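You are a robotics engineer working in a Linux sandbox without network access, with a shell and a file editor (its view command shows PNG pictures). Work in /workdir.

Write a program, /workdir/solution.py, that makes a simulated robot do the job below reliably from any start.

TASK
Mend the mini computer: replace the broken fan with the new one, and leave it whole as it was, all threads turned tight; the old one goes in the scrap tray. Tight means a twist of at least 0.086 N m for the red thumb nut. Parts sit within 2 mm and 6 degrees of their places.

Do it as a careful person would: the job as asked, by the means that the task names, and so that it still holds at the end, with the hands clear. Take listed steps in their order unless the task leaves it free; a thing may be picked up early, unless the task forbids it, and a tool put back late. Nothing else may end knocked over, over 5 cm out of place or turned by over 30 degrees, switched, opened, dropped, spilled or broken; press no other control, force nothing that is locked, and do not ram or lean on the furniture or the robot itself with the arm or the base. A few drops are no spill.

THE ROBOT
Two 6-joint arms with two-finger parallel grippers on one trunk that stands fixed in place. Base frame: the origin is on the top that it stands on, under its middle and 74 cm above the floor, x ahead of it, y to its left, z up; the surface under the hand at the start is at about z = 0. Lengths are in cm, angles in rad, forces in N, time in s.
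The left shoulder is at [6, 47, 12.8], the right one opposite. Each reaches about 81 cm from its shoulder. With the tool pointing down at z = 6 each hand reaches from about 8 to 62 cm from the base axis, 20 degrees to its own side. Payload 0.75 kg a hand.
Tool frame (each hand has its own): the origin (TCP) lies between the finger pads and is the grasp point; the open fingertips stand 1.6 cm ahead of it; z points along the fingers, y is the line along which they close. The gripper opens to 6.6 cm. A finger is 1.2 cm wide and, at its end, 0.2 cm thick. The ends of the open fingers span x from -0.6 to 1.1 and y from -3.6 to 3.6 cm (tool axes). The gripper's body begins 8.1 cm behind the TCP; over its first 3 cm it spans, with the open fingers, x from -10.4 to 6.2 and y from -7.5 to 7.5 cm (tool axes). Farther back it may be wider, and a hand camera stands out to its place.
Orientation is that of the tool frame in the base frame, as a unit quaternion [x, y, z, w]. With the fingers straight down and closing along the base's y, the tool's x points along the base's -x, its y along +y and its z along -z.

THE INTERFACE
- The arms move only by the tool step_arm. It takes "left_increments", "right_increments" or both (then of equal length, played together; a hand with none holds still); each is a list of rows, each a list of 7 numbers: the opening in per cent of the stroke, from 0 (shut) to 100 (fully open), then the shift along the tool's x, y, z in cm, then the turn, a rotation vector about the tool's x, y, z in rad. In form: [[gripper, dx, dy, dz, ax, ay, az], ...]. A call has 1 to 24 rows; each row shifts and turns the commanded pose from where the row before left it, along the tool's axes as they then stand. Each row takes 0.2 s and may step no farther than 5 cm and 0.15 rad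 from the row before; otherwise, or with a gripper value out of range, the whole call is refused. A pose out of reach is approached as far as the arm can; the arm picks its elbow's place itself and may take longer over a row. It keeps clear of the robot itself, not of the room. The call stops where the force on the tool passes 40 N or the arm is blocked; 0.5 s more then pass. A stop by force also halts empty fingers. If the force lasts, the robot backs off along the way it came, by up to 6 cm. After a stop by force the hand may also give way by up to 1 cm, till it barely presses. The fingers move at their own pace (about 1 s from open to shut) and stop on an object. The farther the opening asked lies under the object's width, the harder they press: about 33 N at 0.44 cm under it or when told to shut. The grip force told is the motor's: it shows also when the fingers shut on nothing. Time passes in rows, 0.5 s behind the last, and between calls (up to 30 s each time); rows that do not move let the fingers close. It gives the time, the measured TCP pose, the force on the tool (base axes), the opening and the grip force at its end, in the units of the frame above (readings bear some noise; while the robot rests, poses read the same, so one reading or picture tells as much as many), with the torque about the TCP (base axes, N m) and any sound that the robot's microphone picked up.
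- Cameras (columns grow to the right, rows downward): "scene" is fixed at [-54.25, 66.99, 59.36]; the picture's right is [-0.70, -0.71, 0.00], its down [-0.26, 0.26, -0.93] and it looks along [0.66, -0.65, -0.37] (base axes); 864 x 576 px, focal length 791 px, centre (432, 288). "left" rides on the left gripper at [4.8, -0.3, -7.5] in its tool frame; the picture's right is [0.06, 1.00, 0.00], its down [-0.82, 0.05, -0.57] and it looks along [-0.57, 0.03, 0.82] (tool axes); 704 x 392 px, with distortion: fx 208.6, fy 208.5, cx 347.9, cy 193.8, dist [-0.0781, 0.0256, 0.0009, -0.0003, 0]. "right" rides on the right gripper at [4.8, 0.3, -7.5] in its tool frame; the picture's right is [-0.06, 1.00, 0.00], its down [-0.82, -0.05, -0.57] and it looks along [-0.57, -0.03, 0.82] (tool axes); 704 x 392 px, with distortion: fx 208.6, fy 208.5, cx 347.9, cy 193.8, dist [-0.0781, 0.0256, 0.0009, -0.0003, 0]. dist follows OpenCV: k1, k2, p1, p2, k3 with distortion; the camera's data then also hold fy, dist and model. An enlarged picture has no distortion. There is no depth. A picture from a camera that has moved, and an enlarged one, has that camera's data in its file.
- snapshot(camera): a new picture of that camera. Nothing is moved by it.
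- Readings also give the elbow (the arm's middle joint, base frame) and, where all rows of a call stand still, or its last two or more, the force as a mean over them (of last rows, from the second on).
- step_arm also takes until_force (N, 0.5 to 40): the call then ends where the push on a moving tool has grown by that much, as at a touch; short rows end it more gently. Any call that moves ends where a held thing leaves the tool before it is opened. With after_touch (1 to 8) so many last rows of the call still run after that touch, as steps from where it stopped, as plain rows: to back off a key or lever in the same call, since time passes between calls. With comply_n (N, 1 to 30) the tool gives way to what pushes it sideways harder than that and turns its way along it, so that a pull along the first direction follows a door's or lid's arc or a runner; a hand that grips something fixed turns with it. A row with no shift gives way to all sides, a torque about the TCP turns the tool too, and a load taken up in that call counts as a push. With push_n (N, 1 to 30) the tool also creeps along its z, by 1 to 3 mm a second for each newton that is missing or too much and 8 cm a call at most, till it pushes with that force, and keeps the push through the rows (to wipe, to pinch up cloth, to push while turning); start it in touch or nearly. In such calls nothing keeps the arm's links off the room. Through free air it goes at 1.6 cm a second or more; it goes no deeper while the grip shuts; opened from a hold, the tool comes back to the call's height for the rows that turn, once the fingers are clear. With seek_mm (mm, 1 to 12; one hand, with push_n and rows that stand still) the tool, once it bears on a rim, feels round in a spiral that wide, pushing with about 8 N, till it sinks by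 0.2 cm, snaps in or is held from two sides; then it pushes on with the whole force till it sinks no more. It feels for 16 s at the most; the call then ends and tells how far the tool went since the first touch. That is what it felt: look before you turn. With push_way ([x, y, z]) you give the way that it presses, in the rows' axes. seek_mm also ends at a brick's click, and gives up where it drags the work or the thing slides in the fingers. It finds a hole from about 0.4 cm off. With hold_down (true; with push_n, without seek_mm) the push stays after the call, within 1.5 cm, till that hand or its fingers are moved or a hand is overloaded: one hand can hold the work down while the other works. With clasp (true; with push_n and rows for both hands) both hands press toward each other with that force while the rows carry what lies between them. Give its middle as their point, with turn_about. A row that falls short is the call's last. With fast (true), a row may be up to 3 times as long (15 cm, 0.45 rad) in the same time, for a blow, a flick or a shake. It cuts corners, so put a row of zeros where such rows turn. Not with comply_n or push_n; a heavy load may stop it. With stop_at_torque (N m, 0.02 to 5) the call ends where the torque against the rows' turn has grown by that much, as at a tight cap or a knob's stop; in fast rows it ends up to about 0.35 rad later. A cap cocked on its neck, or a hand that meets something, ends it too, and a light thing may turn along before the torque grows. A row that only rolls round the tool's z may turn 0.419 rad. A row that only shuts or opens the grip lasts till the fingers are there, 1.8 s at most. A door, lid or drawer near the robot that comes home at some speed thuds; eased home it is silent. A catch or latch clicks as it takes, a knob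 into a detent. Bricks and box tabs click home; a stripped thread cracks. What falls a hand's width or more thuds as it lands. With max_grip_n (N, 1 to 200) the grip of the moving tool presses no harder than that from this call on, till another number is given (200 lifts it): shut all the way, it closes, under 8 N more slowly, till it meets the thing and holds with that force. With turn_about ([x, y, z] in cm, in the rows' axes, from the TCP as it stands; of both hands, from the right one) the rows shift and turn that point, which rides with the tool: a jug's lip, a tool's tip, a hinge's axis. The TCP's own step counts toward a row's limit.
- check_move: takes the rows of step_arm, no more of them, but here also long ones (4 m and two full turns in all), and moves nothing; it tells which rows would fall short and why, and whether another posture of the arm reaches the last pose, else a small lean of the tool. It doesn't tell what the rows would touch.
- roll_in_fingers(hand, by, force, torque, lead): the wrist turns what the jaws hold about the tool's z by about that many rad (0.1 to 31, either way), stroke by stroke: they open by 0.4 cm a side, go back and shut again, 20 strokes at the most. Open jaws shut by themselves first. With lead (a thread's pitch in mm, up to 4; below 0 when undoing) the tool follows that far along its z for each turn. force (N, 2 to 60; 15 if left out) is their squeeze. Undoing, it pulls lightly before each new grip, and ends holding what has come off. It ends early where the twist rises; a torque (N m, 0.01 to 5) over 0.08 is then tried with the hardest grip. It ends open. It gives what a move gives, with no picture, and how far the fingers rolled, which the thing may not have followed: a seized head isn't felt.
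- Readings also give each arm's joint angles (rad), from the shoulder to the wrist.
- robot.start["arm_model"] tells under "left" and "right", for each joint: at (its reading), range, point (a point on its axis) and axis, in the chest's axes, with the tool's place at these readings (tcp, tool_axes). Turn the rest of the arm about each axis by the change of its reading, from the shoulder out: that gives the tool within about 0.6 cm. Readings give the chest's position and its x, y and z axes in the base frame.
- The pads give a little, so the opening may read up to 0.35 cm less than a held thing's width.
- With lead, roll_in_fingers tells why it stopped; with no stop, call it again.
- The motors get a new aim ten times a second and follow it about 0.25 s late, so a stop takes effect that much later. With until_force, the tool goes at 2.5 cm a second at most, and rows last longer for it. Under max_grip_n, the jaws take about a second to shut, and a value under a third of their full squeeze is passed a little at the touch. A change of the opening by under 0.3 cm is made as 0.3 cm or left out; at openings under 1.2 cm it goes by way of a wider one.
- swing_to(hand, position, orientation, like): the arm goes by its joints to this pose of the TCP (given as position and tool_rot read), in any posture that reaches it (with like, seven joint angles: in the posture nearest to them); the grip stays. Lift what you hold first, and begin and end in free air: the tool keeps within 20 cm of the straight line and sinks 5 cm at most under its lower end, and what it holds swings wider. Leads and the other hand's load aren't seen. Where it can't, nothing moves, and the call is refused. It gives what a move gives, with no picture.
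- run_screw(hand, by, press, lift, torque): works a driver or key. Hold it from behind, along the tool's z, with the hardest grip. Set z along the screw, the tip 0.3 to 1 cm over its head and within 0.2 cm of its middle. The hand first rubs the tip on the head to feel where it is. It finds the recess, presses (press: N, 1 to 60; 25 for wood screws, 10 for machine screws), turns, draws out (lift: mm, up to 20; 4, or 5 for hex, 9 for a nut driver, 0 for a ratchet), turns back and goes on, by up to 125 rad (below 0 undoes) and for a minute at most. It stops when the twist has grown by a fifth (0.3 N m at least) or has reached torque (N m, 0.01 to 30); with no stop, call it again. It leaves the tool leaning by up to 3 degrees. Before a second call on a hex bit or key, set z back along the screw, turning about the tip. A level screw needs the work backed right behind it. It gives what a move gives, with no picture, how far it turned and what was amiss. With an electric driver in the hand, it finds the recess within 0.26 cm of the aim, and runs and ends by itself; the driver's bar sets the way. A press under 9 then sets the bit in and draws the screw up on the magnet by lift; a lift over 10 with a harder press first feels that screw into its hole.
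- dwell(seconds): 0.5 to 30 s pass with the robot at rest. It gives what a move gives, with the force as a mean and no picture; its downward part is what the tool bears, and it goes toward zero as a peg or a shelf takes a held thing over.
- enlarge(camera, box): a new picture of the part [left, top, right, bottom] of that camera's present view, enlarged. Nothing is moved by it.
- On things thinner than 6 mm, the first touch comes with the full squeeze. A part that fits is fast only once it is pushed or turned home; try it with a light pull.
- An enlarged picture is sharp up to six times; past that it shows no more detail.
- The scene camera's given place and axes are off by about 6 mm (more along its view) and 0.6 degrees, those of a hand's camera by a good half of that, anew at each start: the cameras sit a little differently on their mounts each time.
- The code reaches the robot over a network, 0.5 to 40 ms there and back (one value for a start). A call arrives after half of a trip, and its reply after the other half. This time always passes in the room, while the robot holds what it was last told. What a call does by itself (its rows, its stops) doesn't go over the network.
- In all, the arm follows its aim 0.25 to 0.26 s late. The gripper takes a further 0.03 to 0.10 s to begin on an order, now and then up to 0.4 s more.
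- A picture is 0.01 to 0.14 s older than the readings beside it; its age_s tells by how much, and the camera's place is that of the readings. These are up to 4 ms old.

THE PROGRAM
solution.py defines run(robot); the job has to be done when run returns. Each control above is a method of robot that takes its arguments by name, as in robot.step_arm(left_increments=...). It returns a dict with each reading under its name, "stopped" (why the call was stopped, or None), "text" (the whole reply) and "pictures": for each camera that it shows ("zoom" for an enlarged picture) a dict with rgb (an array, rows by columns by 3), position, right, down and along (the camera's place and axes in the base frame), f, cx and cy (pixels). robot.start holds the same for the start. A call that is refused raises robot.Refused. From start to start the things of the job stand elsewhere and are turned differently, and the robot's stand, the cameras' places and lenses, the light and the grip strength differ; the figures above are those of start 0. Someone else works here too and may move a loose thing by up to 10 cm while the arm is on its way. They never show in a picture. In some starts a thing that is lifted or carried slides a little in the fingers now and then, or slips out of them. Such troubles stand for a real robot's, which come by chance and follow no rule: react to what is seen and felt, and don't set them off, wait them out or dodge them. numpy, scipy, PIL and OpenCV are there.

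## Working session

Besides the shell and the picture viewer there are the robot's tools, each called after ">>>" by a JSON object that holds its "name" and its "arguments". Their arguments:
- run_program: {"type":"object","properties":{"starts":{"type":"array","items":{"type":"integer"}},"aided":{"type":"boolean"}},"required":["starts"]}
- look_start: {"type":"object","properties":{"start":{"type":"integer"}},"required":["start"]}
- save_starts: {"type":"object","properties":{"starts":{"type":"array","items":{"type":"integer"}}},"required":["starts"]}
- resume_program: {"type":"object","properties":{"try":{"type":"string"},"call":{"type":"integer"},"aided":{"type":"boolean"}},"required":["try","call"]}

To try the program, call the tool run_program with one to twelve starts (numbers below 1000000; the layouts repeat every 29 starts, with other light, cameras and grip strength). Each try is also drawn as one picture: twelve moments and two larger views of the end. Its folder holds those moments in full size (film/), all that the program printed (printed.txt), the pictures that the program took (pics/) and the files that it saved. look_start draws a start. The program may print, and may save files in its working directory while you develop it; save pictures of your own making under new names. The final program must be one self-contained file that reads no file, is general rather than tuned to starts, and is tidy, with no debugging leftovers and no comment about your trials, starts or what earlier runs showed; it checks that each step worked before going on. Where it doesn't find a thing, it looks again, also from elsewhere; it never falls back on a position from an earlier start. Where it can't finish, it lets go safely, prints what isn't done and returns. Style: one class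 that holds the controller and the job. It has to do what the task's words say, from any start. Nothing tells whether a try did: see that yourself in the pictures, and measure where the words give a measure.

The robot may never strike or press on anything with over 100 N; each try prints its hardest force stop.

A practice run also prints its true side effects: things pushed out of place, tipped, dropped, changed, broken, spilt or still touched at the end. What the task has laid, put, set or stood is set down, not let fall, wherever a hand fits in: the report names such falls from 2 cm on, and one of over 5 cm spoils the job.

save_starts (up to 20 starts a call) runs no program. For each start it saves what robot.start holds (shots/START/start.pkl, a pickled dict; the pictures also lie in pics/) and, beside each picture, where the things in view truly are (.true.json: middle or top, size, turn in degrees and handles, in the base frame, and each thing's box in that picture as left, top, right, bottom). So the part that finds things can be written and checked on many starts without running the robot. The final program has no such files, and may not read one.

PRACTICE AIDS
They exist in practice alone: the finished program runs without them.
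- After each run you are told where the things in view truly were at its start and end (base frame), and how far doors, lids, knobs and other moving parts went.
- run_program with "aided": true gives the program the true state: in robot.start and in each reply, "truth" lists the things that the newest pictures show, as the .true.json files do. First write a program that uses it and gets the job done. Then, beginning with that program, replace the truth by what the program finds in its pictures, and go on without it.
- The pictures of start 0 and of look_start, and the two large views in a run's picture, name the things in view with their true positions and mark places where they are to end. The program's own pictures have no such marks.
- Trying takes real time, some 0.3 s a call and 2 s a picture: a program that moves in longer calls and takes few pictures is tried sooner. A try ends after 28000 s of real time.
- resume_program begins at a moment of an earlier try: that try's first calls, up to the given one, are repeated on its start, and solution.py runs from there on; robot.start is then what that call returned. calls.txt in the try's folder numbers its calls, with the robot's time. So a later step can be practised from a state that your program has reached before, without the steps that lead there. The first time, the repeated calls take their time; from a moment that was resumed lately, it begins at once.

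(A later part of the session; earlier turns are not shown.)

```bash
cd /workdir; cat dev/ctl.py dev/harness.py
```

```text
MOUNTS = {'left': pose((4.8, -0.29, -7.43), np.radians((-28.07, -26.42, 83.60))),
          'right': pose((4.8, 0.29, -7.43), np.radians((-26.90, -28.50, 90.23)))}
MAST = [(np.eye(4), block(5, 5, 0, 6)), (np.eye(4), block(3, 3, 0, 60))]
DITHER = np.array([0.016, 0.026, -0.021, 0.031, 0.023, 0.039])     # beyond each joint's friction
REACH = 59.5                          # from shoulder to wrist, with the elbow still bent a little
WRIST = (0, 0, -20)                   # in the tool's frame
ROLL = 2.9                            # how far the wrist is rolled either way
FULL_OPEN = 6.6
CLEAR = 13.0                          # at this height the tool passes over everything with its load
HOLD_FORCE = 32.0                     # of the hand that holds the computer down
HUNT = 0.08 * np.array([(0, 0), (0, 0), (-1, 0), (0, 1), (0, -1), (1, 0), (-1.3, 1.3), (-1.3, -1.3), (-2, 0)])


class Mender:
    """Works both arms.  The worker does all the work on the computer; the helper holds it down and
    carries what lies beyond the worker's reach.  A step that goes wrong raises RuntimeError."""

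    def __init__(self, robot):
        self.robot = robot
        self.now = robot.start
        self.arms = [self.new_arm(hand) for hand in ('left', 'right')]
        self.worker, self.helper = self.arms
        self.scene = SimpleNamespace(hand='scene', doubt=0.02, held=None, turn=np.eye(4))
        self.pc, self.lost = None, False      # the computer's pose, and whether it has to be looked for
        self.fixtures = list(MAST)
        self.way_back = []            # the helper's aims on its way to pressing on the computer
        self.tray = new_thing('scrap tray', new_shape(TRAY, block(5.5, 6.5, 0, 2.8), np.pi, hue=46, cell=0.12))
        self.old_fan = new_plate('broken fan', FAN, 1.5, 1.1)
        self.new_fan = new_plate('new fan', FAN, 1.5, 1.1, hue=18)
        self.filter = new_plate('dust filter', FILTER, 0.6, 0.42, hue=215)
        self.guard = new_plate('finger guard', GUARD, 0.5, 0.34)
        self.nuts = [new_nut(stud) for stud in STUDS]
        self.things = [self.old_fan, self.new_fan, self.filter, self.guard, *self.nuts, self.tray]
        for thing in (self.old_fan, self.filter, self.guard, *self.nuts):
            thing.place = self.seat(thing)

    def new_arm(self, hand):
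        """An arm's model and state.  aim is the joint angles that the last command stands for, offset the
        error of their readings, hold the pose of the held thing in the hand, and pc the computer's pose
        as this arm has measured it."""
        model, chest = self.now['arm_model'][hand], np.array(self.now['chest position'])
        tool = pose(model['tcp'] + chest, Rotation.from_matrix(np.transpose(model['tool_axes'])).as_rotvec())
        axes, points = np.array(model['axis'])[JOINTS], np.array(model['point'])[JOINTS] + chest
        signs = np.r_[np.ones(5), -np.sign(axes[5] @ tool[:3, 2])]      # so that both wrists roll the same way
        axes[5], points[5] = -tool[:3, 2], tool[:3, 3]
        arm = SimpleNamespace(
            hand=hand, signs=signs, zero=signs * np.array(model['at'])[JOINTS], points=points,
            axes=axes / np.linalg.norm(axes, axis=1, keepdims=True), tool=tool, shoulder=np.r_[points[0, :2], chest[2]],
            offset=np.zeros(6), mount=MOUNTS[hand], doubt=0.08, opening=FULL_OPEN,
            held=None, hold=None, parked=False, pc=None)
        arm.aim = self.joints(arm)
        return arm

    def other(self, arm):
        return self.helper if arm is self.worker else self.worker

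    # ------------------------------------------------------------ readings
    def joints(self, arm):
        """Joint angles as read, taken from the pose reading, which is the finer one."""
        rough = arm.signs * np.array(self.now[arm.hand + '_joint angles'])[JOINTS]
        read = pose(self.now[arm.hand + '_position'], Rotation.from_quat(self.now[arm.hand + '_tool_rot']).as_rotvec())
        fine = inverse(arm, read, rough)
        return rough if fine is None else fine

    def tool(self, arm):
        return forward(arm, self.joints(arm) + arm.offset)[0]

    def width(self, arm):
        return self.now[arm.hand + '_gripper_width']

    def lift(self, arm):
        """The upward force on the tool."""
        return self.now.get(arm.hand + '_mean force', self.now[arm.hand + '_ft_force'])[2]

    # ------------------------------------------------------------ motion
    def play(self, arm, path, **options):
        """Lead the aim through joint angles, one row each."""
        rows = []
        for q in path:
            step = twist(inv(forward(arm, arm.aim)[0]) @ forward(arm, q)[0])
            most = 0.41 if np.abs(step[:5]).max() < 1e-7 else 0.14
            pieces = int(max(np.linalg.norm(step[:3]) / 4.5, np.abs(q - arm.aim).max() / 0.41,
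                             np.linalg.norm(step[3:]) / most)) + 1
            places = [forward(arm, arm.aim + (q - arm.aim) * k / pieces)[0] for k in range(pieces + 1)]
            rows += [[100 * arm.opening / FULL_OPEN, *twist(inv(a) @ b).round(6).tolist()]
                     for a, b in zip(places, places[1:])]
            arm.aim = np.array(q)
        for first in range(0, len(rows), 24):
            self.now = self.robot.step_arm(**{arm.hand + '_increments': rows[first:first + 24]}, **options)
            if self.now['stopped'] or 'out of reach' in self.now['text']:
                print('CUT', self.now['stopped'], [l for l in self.now['text'].split('\n') if 'out of reach' in l])  #D
                arm.aim = self.joints(arm)
                raise RuntimeError(f"the {arm.hand} arm stopped: {self.now['stopped'] or 'out of reach'}")

    def glide(self, arm, end, rows, **options):
        """Lead the aim evenly to those joint angles and let the arm catch up."""
        self.play(arm, [arm.aim + (end - arm.aim) * min(1, (k + 1) / rows) for k in range(rows + 2)], **options)

    def aimed(self, arm):
        """The true pose of the tool that the aim stands for."""
        return forward(arm, arm.aim + arm.offset)[0]

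    def aim_for(self, arm, goal, near=None):
        """The aim that brings the tool to a true pose."""
        q = inverse(arm, goal, (arm.aim if near is None else near) + arm.offset)
        if q is None:
            raise RuntimeError('a place is out of reach')
        return q - arm.offset

    def move(self, arm, goal, stride=2.5):
        """Go along a straight line to a true pose, rolling the way that the wrist's range allows."""
        start = self.aimed(arm)
        shift, turn = goal[:3, 3] - start[:3, 3], turn_of(inv(start) @ goal)
        n = int(max(np.linalg.norm(shift) / 2, np.linalg.norm(turn) / 0.3)) + 1
        knots = [arm.aim]
        for s in np.arange(1, n + 1) / n:
            knots.append(self.aim_for(arm, pose(shift * s) @ start @ pose(turn=turn * s), knots[-1]))
        knots = np.array(knots)
        unwind = np.clip(wrap(knots[-1, 5]), -3.0, 3.0) - knots[-1, 5]
        knots[:, 5] += np.linspace(0, unwind, n + 1)
        rows = int(max(np.linalg.norm(shift) / stride, np.linalg.norm(turn + (0, 0, unwind)) / 0.13)) + 1
        at = np.arange(1, rows + 3) / rows * n
        self.play(arm, np.transpose([np.interp(at, np.arange(n + 1), k) for k in knots.T]))

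    def swing(self, arm, q):
        """Go to an aim joint by joint, as is needed to bend the wrist over to its other side."""
        T = forward(arm, q)[0]
        self.now = self.robot.swing_to(hand=arm.hand, position=T[:3, 3].tolist(),
                                       like=np.insert(arm.signs * q, 2, 0).tolist(),
                                       orientation=Rotation.from_matrix(T[:3, :3]).as_quat().tolist())
        arm.aim = q
        if self.now['stopped'] or np.abs(self.joints(arm) - q).max() > 0.3:
            print('SWING', q, self.joints(arm), self.now['stopped'])  #D
            arm.aim = self.joints(arm)
            raise RuntimeError(f'the {arm.hand} arm did not swing round')

    def shake(self, arm, end, size=1.0, rows=22):
        """Take the aim to end under a dying dither, which leaves no joint held off by its friction."""
        start = arm.aim
        self.play(arm, [start + (end - start) * min(1, (k + 1) / 6) + DITHER * size * (-1) ** k * (1 - k / rows)
                        for k in range(rows)] + [end, end])

    def settle(self, arm, goal, within=0.1, height=0.2, tries=8):
        """Bring the tool to a true pose, that closely sideways and in height.  What the joints fall short
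        of the aim is taken into the aim, so that the next command makes up for it."""
        for n in range(tries):
            self.shake(arm, self.aim_for(arm, goal))
            arm.aim = arm.aim + (self.joints(arm) - arm.aim) * max(0.8 / (n + 1), 0.25)
            miss = twist(inv(goal) @ self.tool(arm))
            blocked = n > 2 and np.linalg.norm(miss[:3]) > 0.7
            if blocked or np.linalg.norm(miss * (1, 1, 0, 2, 2, 2)) < within and abs(miss[2]) < height:
                break
        print('  settle', n + 1, (miss * MM).round(1))  #D
        if np.linalg.norm(miss[:3]) > 0.5:
            raise RuntimeError(f'the {arm.hand} hand does not get to its place')

    def lowered(self, arm, depth):
        """The aim lowered by the shoulder alone, which disturbs the tool's place sideways the least."""
        return arm.aim - depth / forward(arm, arm.aim)[1][2, 1] * np.eye(6)[1]

    def dip(self, arm, depth):
        self.glide(arm, self.lowered(arm, depth), int(abs(depth) / 0.15) + 1)

    def relax(self, arm):
        """Stop pushing or pulling."""
        self.glide(arm, self.joints(arm), 3)

    def roll(self, arm, end, stride=0.4):
        self.glide(arm, np.r_[arm.aim[:5], end], int(abs(end - arm.aim[5]) / stride) + 1)

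    def jaws(self, arm, opening, **options):
        arm.opening = opening
        self.play(arm, [arm.aim] * 3, **options)

    # ------------------------------------------------------------ getting about
    def bearing(self, arm, T):
        """The direction in which a place lies from the arm's shoulder."""
        return np.arctan2(*(T[:3, 3] - arm.shoulder)[1::-1])

    def distance(self, arm, T):
        return np.hypot(*(T[:3, 3] - arm.shoulder)[:2])

    def roll_for(self, arm, goal):
        """How far the wrist is rolled with the tool pointing down at that pose."""
        return abs(wrap(yaw_of(goal @ DOWN) - self.bearing(arm, goal)))

    def excess(self, arm, goal):
        """By how much a pose lies too far out, as a level shift."""
        wrist = apply(goal, WRIST) - arm.shoulder
        return wrist * (1, 1, 0) * max(0.0, 1 - np.sqrt(max(REACH ** 2 - wrist[2] ** 2, 0)) / np.hypot(*wrist[:2]))

    def drawn_in(self, arm, goal):
        return pose(-self.excess(arm, goal)) @ goal

    def rise(self, arm, height):
        """Go straight up to that height at least, from where the joints really are."""
        arm.aim = np.clip(arm.aim, self.joints(arm) - DITHER / 2, self.joints(arm) + DITHER / 2)
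        here = self.aimed(arm)
        if here[2, 3] < height - 0.3:
            self.move(arm, self.drawn_in(arm, level(0, 0, height - here[2, 3]) @ here), 1.0)

    def travel(self, arm, goal):
        """Go to a pose over the things on the table and round the mast, the other arm out of the way."""
        self.park(self.other(arm))
        arm.parked = False
        self.cross(arm, goal)

    def cross(self, arm, goal):
        self.rise(arm, CLEAR)
        above = self.drawn_in(arm, level(0, 0, max(0.0, CLEAR - goal[2, 3])) @ goal)
        here = self.aimed(arm)
        way = above[:3, 3] - here[:3, 3]
        share = -here[:2, 3] @ way[:2] / (way[:2] @ way[:2] + 1e-9)
        nearest = here[:3, 3] + share * way
        if 0.1 < share < 0.9 and np.hypot(*nearest[:2]) < 15:
            nearest[:2] *= 16 / np.hypot(*nearest[:2])
            self.move(arm, self.drawn_in(arm, level(*nearest, self.bearing(arm, pose(nearest))) @ DOWN))
        self.move(arm, above)
        if goal[2, 3] < CLEAR:
            self.move(arm, self.drawn_in(arm, goal), 1.0)

    def park(self, arm):
        if not arm.parked:
            self.cross(arm, level(28, 0.85 * arm.shoulder[1], 28) @ DOWN)
            arm.parked = True

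    def obstacles(self, but=None):
        loose = [(thing.pose, thing.solid) for thing in self.things if thing.pose is not None and thing is not but]
        return [(self.pc, CASE_SOLID), (self.pc, STACK_SOLID)] + self.fixtures + loose

    def ease(self, arm, goal, but=None):
        """How good a tool pose is: the more room it has, and the less roll and stretch it needs."""
        gap, roll = room(apply(goal, hand_points(FULL_OPEN)), self.obstacles(but)).min(), self.roll_for(arm, goal)
        return min(gap, 2.5) - 0.25 * roll - 9 * (roll > 2.75) - 3 * np.linalg.norm(self.excess(arm, level(0, 0, 4) @ goal))

    def free_spot(self, shared):
        """A bare place on the robot's side of the table, which both arms reach if it is to be shared."""
        spots = np.array([(x, y, 1.0) for x in np.arange(0, 24, 0.5) for y in np.arange(-40, 40, 0.5)])
        near, far = (np.hypot(*(spots - arm.shoulder)[:, :2].T) for arm in (self.worker, self.helper))
        stretch = np.maximum(near, far) if shared else near
        gap = room(spots, self.obstacles())
        merit = (3 * np.minimum(gap, 5.5) + 0.7 * np.minimum(gap, 8.5) - 0.5 * np.maximum(16 - np.hypot(*spots[:, :2].T), 0)
                 - 2 * np.maximum(22 - np.minimum(near, far), 0) - 0.5 * np.maximum(spots[:, 0] - 19, 0)
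                 - 0.1 * np.maximum(stretch - 40, 0) - np.maximum(stretch - 54, 0) - 9 * np.maximum(stretch - 56.4, 0)
                 - 0.03 * np.hypot(*(spots - self.pc[:3, 3])[:, :2].T))
        if not shared:
            merit -= 0.5 * np.maximum(self.distance(self.helper, self.pc) + 5 - far, 0)
        return level(*spots[merit.argmax(), :2], 0)

import pickle,base64,zlib,traceback,time
np.set_printoptions(precision=3,suppress=True,linewidth=220)
MM=np.array([10,10,10,57.3,57.3,57.3])
_print=print; BRIEF=[]
def print(*a,**k):
    t=' '.join(map(str,a))
    with open('log.txt','a') as f: f.write(t+'\n')
    if t.startswith(('Trouble','Thumb','The comp','Not done','stopped','Traceback','CUT','SWING','CK end')): _print(CUR[0],t[:900])
CUR=[0]
class Counter:
    def __init__(s,robot,n): s.r=robot; s.n=n; s.start=robot.start; s.Refused=robot.Refused; s.truth=robot.start.get('truth')
    def __getattr__(s,name):
        f=getattr(s.r,name)
        def g(**k):
            r=f(**k); s.n+=1
            if 'truth' in r: s.truth=r['truth']
            for l in r['text'].split('\n'):
                if 'sound' in l or 'heard' in l: print('SOUND',s.n,l)
            return r
        return g
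class Stop(Exception): pass
CK={}; VIEWS=[]; T0=time.time(); FAILS=[]
def ck(m,name):
    d={k:v for k,v in vars(m).items() if k!='robot' and not callable(v)}
    d['now']={k:v for k,v in d['now'].items() if k!='pictures'}
    CK[name]=(m.robot.n,pickle.dumps(d)); print('CK',name,'call',m.robot.n,'t',m.now['t'],'real',round(time.time()-T0),flush=True)
def keep(view,tag,**k):
    VIEWS.append(dict(tag=str(len(VIEWS)),kind=tag,pic={a:b for a,b in view.pic.items() if a!='rgb'},png=cv2.imencode('.png',view.rgb)[1],camera=view.camera,free=cv2.imencode('.png',view.free)[1],**k))
def begin(m,k,name):
    if k<getattr(m,'step',0): return False
    m.step=CUR[0]=k; print('=====',k,name); ck(m,str(k))
    if k>=UNTIL: raise Stop()
    return True
def fail(m,trouble):
    FAILS.append(trouble); print('FAIL at call',m.robot.n,' < '.join(f'{f.name}:{f.lineno}' for f in traceback.extract_tb(trouble.__traceback__)[::-1]))
    ck(m,f'f{len(FAILS)}')
    if len(FAILS)>=MAXFAIL: raise Stop()
def say(m,tag,hand='left'):
    print(tag,'|',' | '.join(l for l in m.now['text'].split('\n') if not l.startswith(('right_' if hand=='left' else 'left_','chest',hand+'_elbow',hand+' joints'))))
def exp(m): m.mend()
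def run(robot):
    if STATE:
        m=Mender.__new__(Mender); m.__dict__.update(pickle.loads(zlib.decompress(base64.b64decode(STATE[1])))); m.robot=Counter(robot,STATE[0])
    else: m=Mender(Counter(robot,0))
    try: exp(m)
    except Stop: print('stopped')
    except Exception: print(traceback.format_exc())
    ck(m,'end')
    pickle.dump(CK,open('ck.pkl','wb')); pickle.dump(VIEWS,open('views.pkl','wb'))
```

```bash
cd /workdir; cat dev/see.py
```

```text
    # ------------------------------------------------------------ cameras
    def look(self, eye, points=None):
        """A picture of a hand's or the scene's camera, enlarged around the given points if there are any."""
        if points is None:
            pic = self.robot.snapshot(camera=eye.hand)['pictures'][eye.hand]
            eye.lens = {key: value for key, value in pic.items() if key != 'rgb'}
            eye.size = np.array(np.shape(pic['rgb'])[1::-1])
        if eye is self.scene:
            turn = Rotation.from_matrix(np.transpose([eye.lens[axis] for axis in ('right', 'down', 'along')]))
            camera, fingers = pose(eye.lens['position']) @ eye.turn @ pose(turn=turn.as_rotvec()), []
        else:
            camera = self.tool(eye) @ eye.mount
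            fingers = [apply(inv(eye.mount), solid) for solid in finger_solids(self.width(eye))]
        if points is not None:
            u = project(eye.lens, apply(inv(camera), points))
            low, high = np.clip(u.min(0), 0, eye.size - 40), np.clip(u.max(0), 40, eye.size)
            half = eye.size * np.clip(((high - low) / eye.size).max(), 0.19, 0.7) / 2
            middle = np.clip((low + high) / 2, half, eye.size - half)
            box = [int(v) for v in (*(middle - half), *(middle + half))]
            pic = self.robot.enlarge(camera=eye.hand, box=box)['pictures']['zoom']
        return view_of(pic, camera, fingers)

    def past_load(self, eye, view):
        return hiding(view, [apply(inv(eye.mount) @ eye.hold, eye.held.solid)]) if eye.held else view

    def find_mount(self, arm):
        """Measure from the open fingers where the camera sits on the hand, against another background
        if need be."""
        self.jaws(arm, FULL_OPEN)
        outline, spread = finger_outline(self.width(arm)), (0.4, 0.4, 0.4, 0.003, 0.003, 0.006)
        for roll in (arm.aim[5], 1.2, -1.2, 2.4):
            self.roll(arm, roll)
            arm.mount = MOUNTS[arm.hand]
            for points, step in ((None, 0.55), (apply(self.tool(arm), block(1.5, 3.9, 0, 2.2)), 0.2)):
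                view = view_of(self.look(arm, points).pic, None)
                T, share = best_of(fit(view, outline, inv(pose(shift) @ arm.mount), spread, (12, 9, 6, 4, 3, 2, 2))
                                   for shift in product((0, -step, step), repeat=3))
                arm.mount = inv(T) if share else arm.mount
            print('mount', arm.hand, arm.mount[:3, 3].round(2), np.degrees(turn_of(inv(arm.mount) @ MOUNTS[arm.hand])).round(2), share)  #D
            keep(view, 'mount', T=inv(arm.mount), items=[(outline, inv(arm.mount))])  #D
            if share > 0.8:
                return
        raise RuntimeError(f'the {arm.hand} fingers are not to be seen')

    def gauge(self, arm):
        """Find the errors of an arm's joint readings by looking at the computer from several sides."""
        sightings, arm.doubt = [], 0.08
        for height, side, roll, lean in ((19, 0, 0, 0), (15, 0, 0, 0), (16, 4, -0.8, 0), (16, -4, 0.8, 0),
                                         (12, 0, 1.5, 0), (12, 0, -2.0, 0), (15, 0, 0, 0.6)):
            if lean and arm is self.worker:
                continue
            self.travel(arm, self.over_computer(arm, height, side, roll, lean))
            if not sightings:
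                self.find_mount(arm)
            view = self.see_computer(arm, 1.2 if sightings else 6.0)
            sightings.append((self.joints(arm), arm.mount @ view.computer))
            self.pc, misfit = self.fit_offsets(arm, sightings)
            arm.doubt = 0.02
        if misfit > 2.5:
            raise RuntimeError(f'the views of the {arm.hand} camera do not agree')
        arm.doubt, arm.pc = 0.01, self.pc

    def over_computer(self, arm, height, side, roll, lean):
        """A tool pose that points at the computer's top, leaning at least as far as the arm's reach needs."""
        middle = level(*self.pc[:2, 3], 8, self.bearing(arm, self.pc))
        for tilt in np.arange(lean, 1.0, 0.05):
            goal = middle @ pose(turn=(0, -tilt, 0)) @ level(abs(side) / 2, side, height - 8 + 4 * tilt, roll) @ DOWN
            if not self.excess(arm, goal).any():
                break
        return goal

    def fit_offsets(self, arm, sightings):
        """Fit the joints' offsets so that all sightings show the computer level and at one place.
        Gives that pose, and the mean misfit in units of the sightings' scatter."""
        top, last = level(0, 0, 7.0), yaw_of(self.pc)

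        def seen(offset):
            tops = [forward(arm, q + offset)[0] @ T @ top for q, T in sightings]
            return np.array([(*T[:2, 3], last + wrap(yaw_of(T) - last), T[2, 3] - top[2, 3], *T[:2, 2]) for T in tops])

        def misses(offset):
            found, q = seen(offset), sightings[0][0]
            found[:, :3] -= found[:, :3].mean(0)
            tip = (forward(arm, q + offset)[0] - forward(arm, q)[0])[:3, 3]
            return np.r_[offset / 0.07, tip / 0.7, (found / (0.04, 0.04, 0.004, 0.05, 0.005, 0.005)).ravel()]
        result = least_squares(misses, arm.offset, loss='soft_l1')
        arm.offset = result.x
        x, y, yaw = np.median(seen(arm.offset)[:, :3], 0)
        print('  offsets', np.degrees(arm.offset).round(2), np.abs(result.fun[9:]).mean().round(2))  #D
        return level(x, y, 0, yaw), np.abs(result.fun[9:]).mean()

    def align_arms(self):
        """Correct each arm's turn about its shoulder, which its own views cannot show, so that both
        arms see the computer at one place."""
        left, right = self.arms
        lever = 30.0
        sweeps = [np.r_[np.cross(UP, arm.pc[:3, 3] - arm.shoulder)[:2], lever] for arm in self.arms]
        gap = np.r_[(right.pc - left.pc)[:2, 3], lever * wrap(yaw_of(right.pc) - yaw_of(left.pc))]
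        for arm, turn in zip(self.arms, np.linalg.lstsq(np.c_[sweeps[0], -sweeps[1]], gap, rcond=None)[0]):
            arm.offset[0] += turn * arm.axes[0, 2]
            arm.pc = level(*arm.shoulder, turn) @ pose(-arm.shoulder) @ arm.pc
            print('  aligned', arm.hand, np.degrees(turn).round(2), arm.pc[:2, 3], np.degrees(yaw_of(arm.pc)).round(2))  #D

    def align_scene(self):
        """Correct the scene camera's direction by where it shows the computer."""
        self.withdraw()
        seen = self.scan(self.scene, self.computer(True), self.computer(), yaw_of(self.pc))
        if seen is not None:
            shown, true = (apply(T, (0, 0, self.stack_top())) - self.scene.lens['position'] for T in (seen, self.pc))
            self.scene.turn = pose(turn=np.cross(shown, true) / (shown @ true)) @ self.scene.turn
            print('  scene', np.degrees(turn_of(self.scene.turn)))  #D

    # ------------------------------------------------------------ the computer as it now is
    def seat(self, thing):
        """Where a thing belongs in the computer's frame."""
        below = [] if thing is self.old_fan or thing is self.new_fan else [self.new_fan, self.filter, self.guard]
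        seat = level(0, 0, SINK_TOP + sum(plate.height for plate in takewhile(lambda plate: plate is not thing, below)))
        return seat if thing.stud is None else seat @ pose(thing.stud)

    def plates(self):
        """The plates that are on the studs, from the bottom up."""
        return [thing for thing in self.things if thing.place is not None and thing.stud is None]

    def stack_top(self):
        return max([SINK_TOP] + [plate.place[2, 3] + plate.height for plate in self.plates()])

    def computer(self, case_only=False):
        """The model of the computer with all that is on it."""
        plates, top = self.plates(), self.stack_top()
        tall = studs_above(top) + [apply(nut.place, nut.solid) for nut in self.nuts if nut.place is not None]
        model = SimpleNamespace(height=CASE_TOP, parts=[(CASE, tall + [block(2.85, 2.85, CASE_TOP, top)])], cell=0.1,
                                hue=None, period=np.pi, solid=CASE_SOLID, lying=False, shapes=[{}])
        if not plates:
            model.parts.append((SINK, tall))
        elif not case_only:
            model.height, model.cell = top, plates[-1].cell
            model.parts.insert(0, (moved(plates[-1].place, plates[-1].parts[0][0]), tall))
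        return model

    # ------------------------------------------------------------ searching
    def scan(self, eye, outer, model, last, heights=(0.0,)):
        """Search a camera's whole picture for the outer model resting at one of the heights, and check
        likely places against the full one.  Gives the pose whose yaw is nearest to the last, or None."""
        view = self.past_load(eye, self.look(eye))
        keep(view, 'scan')  #D
        cell = 2.2 * outer.cell
        yaws = np.arange(0, outer.period + 0.01, 1.5 * cell / outer.solid[:, 0].max())
        for height in heights:
            guesses = [guess for guess in matches(view, outer, level(18, 0, height), 42, yaws, cell, 10, 2.0)
                       if self.could_lie(model, guess)]
            for guess in guesses[:3]:
                found = self.confirm(eye, model, guess)
                if found is not None:
                    turn = wrap(yaw_of(found) - last, model.period) if model.period else 0.0
                    return level(*found[:3, 3], last + turn)
        return None

    def could_lie(self, model, guess):
        """Whether a place is neither in the air nor taken by another thing."""
        if not any(model is thing for thing in self.things) or model is self.tray:
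            return True
        taken = [(thing.pose if thing.place is None else self.pc @ thing.place, thing.solid) for thing in self.things
                 if thing is not model and thing is not self.tray and (thing.pose is not None or thing.place is not None)]
        ground = CASE_SOLID if guess[2, 3] < SINK_TOP else STACK_SOLID
        return (room(apply(guess, (0, 0, 0.4)), taken + MAST) > 0.3
                and (guess[2, 3] < 1 or room(guess[:3, 3], [(self.pc, ground)]) < 0.5))

    def confirm(self, eye, model, guess):
        """Check a guess in an enlarged picture, for each way in which the thing may rest.
        Gives the level pose at the guess's height that lies on the line of sight, or None."""
        view = self.past_load(eye, self.look(eye, apply(guess, model.solid * 1.2 + np.sign(model.solid))))
        for shape in model.shapes:
            vars(model).update(shape)
            T, share = best_of((locate(view, model, guess @ level(0, 0, 0, turn), 1.0, eye.doubt)
                                for turn in (np.arange(12) * np.pi / 12 if model.lying else [0])), 0.9)
            keep(view, 'scan', T=T, items=[(p, T) for p, _ in model.parts] if T is not None else [])  #D
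            print('  scan', eye.hand, len(VIEWS) - 1, getattr(model, 'name', 'pc'), model.lying, guess[:3, 3], round(share, 2))  #D
            if share > 0.65:
                top = apply(view.camera @ T, (0, 0, model.height))
                sight = top - view.camera[:3, 3]
                top += sight * (guess[2, 3] + model.height - top[2]) / sight[2]
                return level(*top[:2], guess[2, 3], yaw_of(view.camera @ T))
        return None

    def search(self, arm, last, *wanted):
        """Look from one place after another: around the last known pose, then all over the table."""
        places = []
        if last is not None:
            over = level(*last[:2, 3], 21, self.bearing(arm, last))
            places = [(arm, over @ level(ahead, side, 0) @ DOWN) for ahead, side in ((3, 0), (-6, 4), (10, -4))]
        places.append((self.scene, None))
        places += [(eye, level(x, 0.35 * eye.shoulder[1], 30) @ DOWN) for x in (24, 10, 37) for eye in self.arms]
        for eye, goal in places:
            if goal is None:
                self.withdraw()
            else:
                self.travel(eye, goal)
            found = self.scan(eye, *wanted)
            if found is not None:
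                return found
        return None

    def find_computer(self):
        last = -1.73 if self.pc is None else yaw_of(self.pc)
        found = self.search(self.worker, self.pc, self.computer(True), self.computer(), last)
        if found is None:
            raise RuntimeError('the computer is not to be seen')
        self.pc, self.lost = found, False
        self.choose_worker()

    def choose_worker(self):
        self.worker, self.helper = sorted(self.arms, key=lambda arm: max(
            self.distance(arm, self.pc @ pose(stud)) for stud in STUDS))

    def find(self, arm, thing):
        """Search for a loose thing, which may have been moved, or have fallen on the table or the computer."""
        last, heights = (0.0, [0.0]) if thing.pose is None else (yaw_of(thing.pose), [0.0, CASE_TOP, self.stack_top()])
        found = self.search(arm, thing.pose, SimpleNamespace(**thing.shapes[0]), thing, last, heights)
        if found is None:
            raise RuntimeError(f'the {thing.name} is not to be seen')
        thing.pose, thing.astray = found, False
        place = inv(self.pc) @ found
        if found[2, 3] > CASE_TOP and np.hypot(*(place - self.seat(thing))[:2, 3]) < 0.8:
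            thing.pose, thing.place = None, place

    # ------------------------------------------------------------ measuring
    def see_computer(self, arm, reach=0.8, case_only=False):
        """Measure where the computer is, which should be within reach of where it was."""
        view = self.look(arm, apply(self.pc, np.vstack([block(3 + reach, 3 + reach, 6, 9), block(5, 5, 4, 4)])))
        model, bare = self.computer(case_only), self.past_load(arm, view)
        T, share = track(bare, model, inv(view.camera) @ righted(self.pc, model.height),
                         (0.3, 0.3, 0.3, arm.doubt, arm.doubt, 0.05), (10, 8, 5, 3, 2, 2))
        if share < 0.8:
            print('  tracking', share)  #D
            T, share = best_of([(T, share), locate(bare, model, flat(self.pc), reach, arm.doubt)])
        keep(bare, 'pc', T=T, items=[(p, T) for p, _ in model.parts] if share else [])  #D
        if share < 0.6:
            self.lost = True
            raise RuntimeError('the computer is not where it was')
        self.pc, view.computer = view.camera @ T, T
        print(' pc', len(VIEWS) - 1, round(share, 2), apply(self.pc, (0, 0, 7.8)), np.degrees([yaw_of(self.pc), tilt_of(self.pc)]))  #D
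        return view

    def past_studs(self, view, plate, place):
        return hiding(view, [apply(view.computer, stud) for stud in studs_above(place[2, 3] + plate.height)])

    def see_plate(self, arm, plate, reach=0.8):
        """Measure how the top plate sits on the studs; it may have sunk or tipped since it was last seen."""
        view = self.see_computer(arm, reach, True)
        across = np.array([1, -1, 0]) / np.sqrt(2)
        guesses = [plate.place] + [
            level(0, 0, height, yaw_of(plate.place)) @ pose(turn=tip * across) for tip in (0, 0.1, -0.1, 0.2, -0.2)
            for height in np.arange(self.seat(plate)[2, 3], STUD_TOP + 0.5, 0.3)]
        T, share = best_of((track(self.past_studs(view, plate, guess), plate, view.computer @ guess,
                                  (0.2, 0.2, 0.2, 0.05, 0.05, 0.05)) for guess in guesses), 0.85)
        keep(view, 'plate', T=T, items=[(plate.parts[0][0], T)] if share else [])  #D
        if share < 0.65:
            plate.pose, plate.place, plate.astray = flat(self.pc @ plate.place), None, True
            raise RuntimeError(f'the {plate.name} is not on the studs')
        plate.place = inv(view.computer) @ T
        print(' plate', len(VIEWS) - 1, round(share, 2), (twist(inv(self.seat(plate)) @ plate.place) * MM).round(1))  #D

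    def see_nut(self, arm, nut):
        """Measure how far a nut on its stud stands above its seat."""
        view, (x, y, seat) = self.see_computer(arm), self.seat(nut)[:3, 3]
        T, share = best_of((fit(view, NUT, view.computer @ level(x, y, height), (0.04, 0.04, 0.3, 0.002, 0.002, 0.002))
                            for height in (nut.place[2, 3], *(seat + np.arange(0, 0.9, 0.2)))), 0.75)
        print('  nut', (inv(view.computer @ level(x, y, seat)) @ T)[:3, 3] if share else None, round(share, 2))  #D
        if share < 0.5:
            nut.pose, nut.place, nut.astray = flat(self.pc @ nut.place), None, True
            raise RuntimeError('a thumb nut is not on its stud')
        nut.place = level(x, y, (inv(view.computer) @ T)[2, 3])
        return nut.place[2, 3] - seat

    def see_load(self, arm, view=None):
        """Measure how the held thing lies in the fingers, where it may have slid."""
        thing = arm.held
        if not self.holds(arm, thing):
            raise RuntimeError(f'the {thing.name} has slipped from the fingers')
        view = view or self.look(arm, apply(self.tool(arm) @ arm.hold, block(3.2, 3.2, 0, 1.5)))
        if thing.place is not None:
            view = self.past_studs(view, thing, thing.place)
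        middle = pose((PAD, 0, TIP - thing.bite / 2))
        guesses = (inv(arm.mount) @ middle @ pose((x, 0, z), (0, turn, 0)) @ inv(middle) @ arm.hold
                   for turn, x, z in product((0, 0.1, -0.1, 0.25, -0.25), (0, 0.3, -0.3, 0.6, -0.6), (0, 0.3)))
        T, share = best_of((track(view, thing, guess, (0.2, 0.2, 0.2, 0.06, 0.06, 0.02), (8, 6, 4, 3, 2, 2))
                            for guess in guesses), 0.8)
        keep(view, 'load', T=T, items=[(thing.parts[0][0], T)] if share else [])  #D
        if share < 0.6:
            raise RuntimeError(f'the {thing.name} is not to be seen in the fingers')
        print(' load', len(VIEWS) - 1, round(share, 2), (twist(inv(arm.hold) @ arm.mount @ T) * MM).round(1))  #D
        arm.hold = arm.mount @ T

    def see_loose(self, arm, thing, reach):
        """Measure where a loose thing lies, which should be within reach of where it was.  The new fan's
        blades tell its four sides apart."""
        half = max(thing.solid[:, :2].max() + reach + 0.5, 3.5)
        view = self.past_load(arm, self.look(arm, apply(thing.pose, block(half, half, 0, thing.height))))
        T, share = locate(view, thing, thing.pose, reach, arm.doubt)
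        keep(view, 'loose', T=T, items=[(thing.parts[0][0], T)] if T is not None else [])  #D
        print(' loose', len(VIEWS) - 1, round(share, 2), (twist(inv(thing.pose) @ view.camera @ T) * MM).round(1) if share else '')  #D
        if share < 0.6:
            thing.astray = True
            raise RuntimeError(f'the {thing.name} is not where it was')
        if thing is self.new_fan:
            T = max((T @ level(0, 0, 0, turn) for turn in QUARTERS),
                    key=lambda turned: fit(view, BLADES, turned, np.full(6, 0.001), (3, 2))[1])
        thing.pose = view.camera @ T
```

```bash
cd /workdir; sed -n 1,270p dev/job.py
```

```text
    # ------------------------------------------------------------ loose things
    def holds(self, arm, thing):
        return abs(self.width(arm) - thing.width + 0.1) < 0.35

    def close_on(self, arm, thing, where, force=HARDEST):
        """Shut the fingers on a thing that is at that pose."""
        hold = inv(self.tool(arm)) @ where
        self.jaws(arm, 0, max_grip_n=force)
        print('  shut', self.width(arm), self.now[arm.hand + '_finger_force'], (hold[:3, 3] * 10).round(1))  #D
        if not self.holds(arm, thing):
            raise RuntimeError(f'the fingers missed the {thing.name}')
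        hold[1, 3] = 0
        arm.held, arm.hold, thing.pose = thing, hold, None

    def let_go(self, arm):
        arm.held = None
        self.jaws(arm, min(self.width(arm) + 1.3, FULL_OPEN))

    def best_grip(self, arm, thing):
        """The tool's pose in the frame of a loose thing; that for a plate to be fitted suits the computer too."""
        if thing.stud is not None or thing is self.old_fan or arm is self.helper:
            return max((grip_on(thing, yaw) for yaw in thing.yaws),
                       key=lambda grip: self.ease(arm, thing.pose @ grip, thing))
        return max((grip_on(thing, yaw, thing.binding) for yaw in thing.yaws),
                   key=lambda grip: (self.ease(arm, thing.pose @ grip, thing) + (grip[:3, 0] @ thing.binding > 0)
                                     + self.ease(arm, self.pc @ self.seat(thing) @ grip)))

    def pick_up(self, arm, thing):
        self.jaws(arm, min(thing.width + 1.6, FULL_OPEN))
        self.travel(arm, level(0, 0, CLEAR - 2) @ thing.pose @ self.best_grip(arm, thing))
        self.see_loose(arm, thing, 3.0)
        thing.pose = righted(thing.pose, thing.height)
        grip = self.best_grip(arm, thing)
        self.travel(arm, level(0, 0, 3.5) @ thing.pose @ grip)
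        self.see_loose(arm, thing, 1.0)
        self.settle(arm, level(0, 0, 1.5) @ thing.pose @ grip, 0.3, 0.3)
        self.see_loose(arm, thing, 0.5)
        self.settle(arm, thing.pose @ grip, 0.12, 0.1, 16)
        self.close_on(arm, thing, thing.pose)
        self.rise(arm, self.aimed(arm)[2, 3] + 2.5)
        self.see_load(arm)

    def lay(self, arm, poses, but=None):
        """Set the held thing down at the easiest of those poses."""
        thing = arm.held
        spot = max(poses, key=lambda T: self.ease(arm, T @ inv(arm.hold), but))
        self.travel(arm, level(0, 0, 3.5) @ spot @ inv(arm.hold))
        with suppress(RuntimeError):
            self.see_load(arm)
        goal = spot @ inv(arm.hold)
        self.move(arm, level(0, 0, 1.5) @ goal, 0.7)
        self.settle(arm, level(0, 0, 1.2) @ goal, 0.3, 0.3)
        self.move(arm, level(0, 0, -0.4) @ goal, 0.15)
        for _ in range(3):
            if (self.tool(arm) - goal)[2, 3] > 0.25:
                self.dip(arm, 0.4)
        print('  down', (twist(inv(spot) @ self.tool(arm) @ arm.hold) * MM).round(1), self.lift(arm))  #D
        if (self.tool(arm) - goal)[2, 3] > 0.6 or not self.holds(arm, thing):
            self.fixtures.append((spot, block(3, 3, 0, 2)))
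            raise RuntimeError(f'the {thing.name} did not get down to its spot')
        vars(thing).update(thing.shapes[0], pose=flat(spot, spot[2, 3] * (not thing.lying)))
        self.let_go(arm)
        self.rise(arm, spot[2, 3] + 6)

    def set_down(self, arm, shared=False):
        """Stand the held thing on a free spot of the table.  A nut that is held on its side is tipped,
        the camera underneath, so far that it falls onto its end."""
        thing, spot = arm.held, self.free_spot(shared)
        if not thing.lying:
            return self.lay(arm, [spot @ level(0, 0, 0, yaw) for yaw in TWELFTHS])
        tipped = pose(turn=(0, -0.87, 0)) @ level(NUT_HEIGHT / 2, 0, 0, np.pi * (arm.hold[0, 0] > 0))
        self.lay(arm, [spot @ level(0, 0, 0, self.bearing(arm, spot) + side * turn) @ tipped
                       for side in (1, -1) for turn in (1.1, 1.4, 1.7, 2.0)])

    def arm_for(self, spot, rather):
        """That arm if it reaches the spot, else the nearer one."""
        return min(self.arms, key=lambda arm: max(self.distance(arm, spot), 56.5) - 0.5 * (arm is rather))

    def fetch(self, arm, thing):
        """Get a loose thing into that hand, by way of the other one if that has it or alone reaches it."""
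        other = self.other(arm)
        if thing.pose is not None and self.arm_for(thing.pose, arm) is other:
            self.pick_up(other, thing)
        if other.held is thing:
            self.set_down(other, shared=True)
        if arm.held is not thing:
            self.pick_up(arm, thing)

    # ------------------------------------------------------------ holding the computer down
    def plan_hold(self, plate):
        """Choose the worker's grip on a plate together with the point, bearing and roll at which the helper
        presses on the case: clear of everything, and so that a pull on the plate cannot tip the case."""
        spots = np.array([(x, y, CASE_TOP) for x, y in product(np.arange(-4.8, 4.9, 0.6), repeat=2)
                          if max(abs(x), abs(y)) > 3.5])
        edge = CASE_SOLID.max(0)[:2]
        pull = np.min([((CASE_WEIGHT + HOLD_FORCE) * edge - s * HOLD_FORCE * spots[:, :2])
                       / (edge - s * plate.binding[:2]) for s in (1, -1)], (0, 2))
        spots, pull = apply(self.pc, spots[pull > 20]), pull[pull > 20]
        grips = [grip_on(plate, yaw, plate.binding) for yaw in QUARTERS]
        tools = [self.pc @ plate.place @ grip for grip in grips]
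        swept = [np.vstack([solid, solid - (0, 0, 8)]) for solid in hand_solids(5.5)]
        hand, best = hand_points(0), (-np.inf,)
        doubt = 0.07 * np.linalg.norm(hand - (PAD, 0, TIP), axis=1)
        for spin, roll in product(np.arange(-0.8, 0.81, 0.2), (0, 0.5, -0.5)):
            bearing = self.bearing(self.helper, self.pc) + spin
            path = np.array([apply(pressing((0, 0, 0), bearing, roll, back), hand) for back in (0, 0.4, 1)])
            fixed = np.array([self.room_over_case(path + spot, doubt > 0.35) for spot in spots])
            for k, (grip, tool) in product(np.nonzero(fixed > 0.2)[0], zip(grips, tools)):
                bound = 0.5 * min(pull[k], 28) + 0.05 * pull[k] - abs(spin) - abs(roll) + self.ease(self.worker, tool)
                if bound + 10 * min(fixed[k], 0.8) + 1.5 > best[0]:
                    gap = min(fixed[k], (room(path + spots[k], [(tool, solid) for solid in swept]) - doubt).min())
                    merit = bound + 10 * min(gap, 0.8) + min(gap, 1.5)
                    if merit > best[0]:
                        best = (merit, grip, spots[k], bearing, roll)
                        note = (apply(inv(self.pc), spots[k]).round(1), 'spin', round(spin, 1), 'roll', roll, 'gap', round(gap, 2), 'fixed', fixed[k].round(2), 'pull', pull[k].round(1), round(yaw_of(grip @ DOWN), 2), round(self.roll_for(self.worker, tool), 2))  #D
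        if len(best) == 1:
            raise RuntimeError('there is no room to hold the computer down')
        print('  plan', *note)  #D
        return best[1:]

    def room_over_case(self, points, body):
        """The room that points of the pressing hand have; only those of its body must clear the case.
        Whatever stands behind the computer is given a wide berth."""
        case, *others = self.obstacles()
        behind = apply(self.pc, CASE_SOLID)[:, 0].max() + 2 + 0.5 * points[..., 2] - points[..., 0]
        return min(room(points[:, body], [case]).min(), room(points, others).min(), room(points, MAST).min() - 4,
                   behind.min())

    def hold_down(self, *press):
        """Press on the case with the helper's shut fingers, the wrist bent back to keep the hand low."""
        arm, point, outset = self.helper, press[0], pressing(*press, 1)
        wrist = pose(apply(outset, WRIST))
        self.jaws(arm, 0, max_grip_n=8)
        self.cross(arm, level(*wrist[:2, 3], 19, self.bearing(arm, wrist)) @ DOWN)
        arm.parked, self.way_back = False, [arm.aim]
        self.swing(arm, self.aim_for(arm, outset, np.r_[arm.aim[:3], 0, -0.8, 0]))
        for back in (0.6, 0.2):
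            self.way_back.append(arm.aim)
            self.move(arm, pressing(*press, back), 1.0)
        self.settle(arm, pressing(*press, 0.15), 0.25, 0.3)
        self.way_back.append(arm.aim)
        goal, force = level(0, 0, -0.4) @ pressing(*press, 0), 0.0
        self.move(arm, goal, 0.3)
        for _ in range(14):
            goal[:2, 3] -= 0.7 * (apply(self.tool(arm), (TIP_NEAR, 0, TIP)) - point)[:2]
            force += np.clip(HOLD_FORCE - self.lift(arm), 2, 5)
            q = self.aim_for(arm, goal)
            self.glide(arm, q - force * give(arm, q, point)[0], 3)
            print('  press', (apply(self.tool(arm), (TIP_NEAR, 0, TIP)) - point).round(2), self.now[arm.hand + '_ft_force'], self.lift(arm))  #D
            if self.lift(arm) > HOLD_FORCE - 1.5 or np.linalg.norm(self.now[arm.hand + '_ft_force']) > HOLD_FORCE + 1.5:
                return
        raise RuntimeError('the computer is not held down')

    def let_up(self):
        while len(self.way_back) > 1:
            self.glide(self.helper, self.way_back.pop(), 10)
        if self.way_back:
            self.swing(self.helper, self.way_back[0])
            self.way_back = []

    # ------------------------------------------------------------ on the studs
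    def on_studs(self, thing, height):
        """A thing's place at that height.  A plate is kept a little lower at the stud on which it binds,
        so that it binds there alone."""
        if thing.stud is not None:
            return level(*thing.stud[:2], height)
        tip = 0.028 * np.clip((height - self.seat(thing)[2, 3]) / 0.8, 0, 1)
        pivot = thing.binding + (0, 0, thing.height / 2)
        return pose(pivot + (0, 0, height), tip * np.cross(UP, thing.binding) / np.hypot(2, 2)) @ pose(-pivot)

    def see_both(self):
        """Where the thing in the worker's hand is in the computer's frame, from one picture of both."""
        arm = self.worker
        view = self.see_computer(arm, case_only=arm.held.place is not None)
        self.see_load(arm, view)
        return inv(arm.mount @ view.computer) @ arm.hold

    def take_plate(self, plate, grip):
        """Grip the top plate on the studs."""
        arm = self.worker
        self.jaws(arm, FULL_OPEN)
        self.travel(arm, level(0, 0, STUD_TOP + 1 - plate.place[2, 3]) @ self.pc @ plate.place @ grip)
        self.see_plate(arm, plate, 1.5)
        self.move(arm, level(0, 0, 0.8) @ self.pc @ plate.place @ grip, 0.5)
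        self.settle(arm, level(0, 0, 0.5) @ self.pc @ plate.place @ grip, 0.2, 0.2)
        self.see_plate(arm, plate)
        self.settle(arm, self.pc @ plate.place @ grip, 0.1, 0.07, 16)
        self.close_on(arm, plate, self.pc @ plate.place)

    def slide(self, plate, end, most):
        """Work the held plate along the studs to a height, step by step, steering it by sight.
        Tells whether it got there with that force at most and without lifting the case."""
        arm, plate.place = self.worker, self.see_both()
        rest, holds = self.pc, [arm.hold] * 2
        way, fix, pull = np.sign(end - self.seat(plate)[2, 3] - 0.1), np.zeros(6), 0.0
        for _ in range(40):
            height = apply(plate.place, plate.binding)[2]
            if way * (end - height) < 0.04:
                return True
            lifted = tilt_of(inv(rest) @ self.pc) > 0.03 or (self.pc - rest)[2, 3] > 0.3
            if lifted or max(-way * self.lift(arm), way * pull / 1.7) > most:
                return False
            height = max(height + 0.4 * way, self.seat(plate)[2, 3] - 0.15)
            goal = self.pc @ self.on_studs(plate, height) @ inv(arm.hold)
            q = self.aim_for(arm, nudge(goal, fix))
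            turns, soft = give(arm, q, apply(self.pc, plate.binding + (0, 0, height)))
            self.shake(arm, q + turns * pull, 0.5, 8)
            miss = twist(inv(goal) @ self.tool(arm))
            fix -= miss * (0.5, 0.5, 0, 0.5, 0.5, 0.5)
            pull += miss[2] / soft
            plate.place = self.see_both()
            holds.append(arm.hold)
            print('  slide', round(pull, 1), 'lift', self.lift(arm), 'studs', apply(plate.place, STUDS)[:, 2].round(2), (twist(plate.place) * MM).round(1), 'miss', (miss * MM).round(1), 'pivot', (twist(inv(holds[0]) @ arm.hold) * MM).round(1), 'case', (twist(inv(rest) @ self.pc) * MM).round(1))  #D
            # Where the plate keeps tipping in the fingers, the other stud holds it back.
            if all(way * (inv(a) @ b)[2, :3] @ plate.binding > 0.05 for a, b in zip(holds[-3:], holds[-2:])):
                plate.binding = -plate.binding
                raise RuntimeError(f'the {plate.name} binds on the other stud')
            if tilt_of(inv(holds[0]) @ arm.hold) > 0.17:
                raise RuntimeError(f'the {plate.name} has tipped in the fingers')
        return False

    def lift_off(self, plate):
        """Draw the top plate off the studs; where it sits tight, the helper holds the computer down."""
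        grip, *press = self.plan_hold(plate)
        self.take_plate(plate, grip)
        if plate is self.old_fan or not self.slide(plate, STUD_TOP + 0.3, 7):
            self.relax(self.worker)
            self.hold_down(*press)
            if not self.slide(plate, STUD_TOP + 0.3, 32):
                raise RuntimeError(f'the {plate.name} does not come off')
        plate.place = None
        self.rise(self.worker, CLEAR)
        self.let_up()

    def put_on(self, thing):
        """Bring the held thing over the studs and let their tips into it, hunting about where it is blocked."""
        arm = self.worker
        holes, depth = (STUDS, 0.06) if thing.stud is None else (np.zeros((1, 3)), 0.15)
        if thing.stud is not None:
            arm.hold = arm.hold @ level(0, 0, 0, yaw_of(self.pc @ inv(arm.hold) @ DOWN) - self.bearing(arm, self.pc))

        def tool_at(height):
            return self.pc @ self.on_studs(thing, height) @ inv(arm.hold)
        self.travel(arm, tool_at(STUD_TOP + 3) @ pose((-3.5, 0, 0)))
        self.see_computer(arm, 1.5)
        for outward, sideways in HUNT:
            self.move(arm, self.drawn_in(arm, tool_at(STUD_TOP + 1.2)), 0.7)
            self.settle(arm, tool_at(STUD_TOP + 0.7), 0.15, 0.25)
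            self.see_both()
            aside = pose(apply(level(0, 0, 0, self.bearing(arm, self.pc)), (outward, sideways, 0)))
            q = self.aim_for(arm, aside @ tool_at(STUD_TOP)) + arm.offset
            q[1] += 0.45 / forward(arm, q)[1][2, 1]
            self.settle(arm, forward(arm, q)[0], 0.06, 0.2, 20)
            self.dip(arm, 1.3)
            self.shake(arm, self.lowered(arm, -0.3), 0.5, 8)
            place = self.see_both()
            off = apply(place, holes) - apply(self.on_studs(thing, STUD_TOP), holes)
            print('  dipped', (off * 10).round(1).tolist(), self.lift(arm))  #D
            if off[:, 2].min() < -depth and np.hypot(off[:, 0], off[:, 1]).max() < 0.15:
                thing.place = place
                return
        raise RuntimeError(f'the {thing.name} does not go onto the studs')

    # ------------------------------------------------------------ the nuts
    def over_nut(self, nut, roll, above=0.0):
        """The tool's pose in line with a nut on its stud, the wrist rolled to that angle."""
        goal = self.pc @ level(*nut.stud[:2], nut.place[2, 3] + above) @ grip_on(nut, 0) @ pose((PAD, 0, 0))
        return goal @ level(0, 0, 0, self.aim_for(self.worker, goal)[5] - roll)
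```

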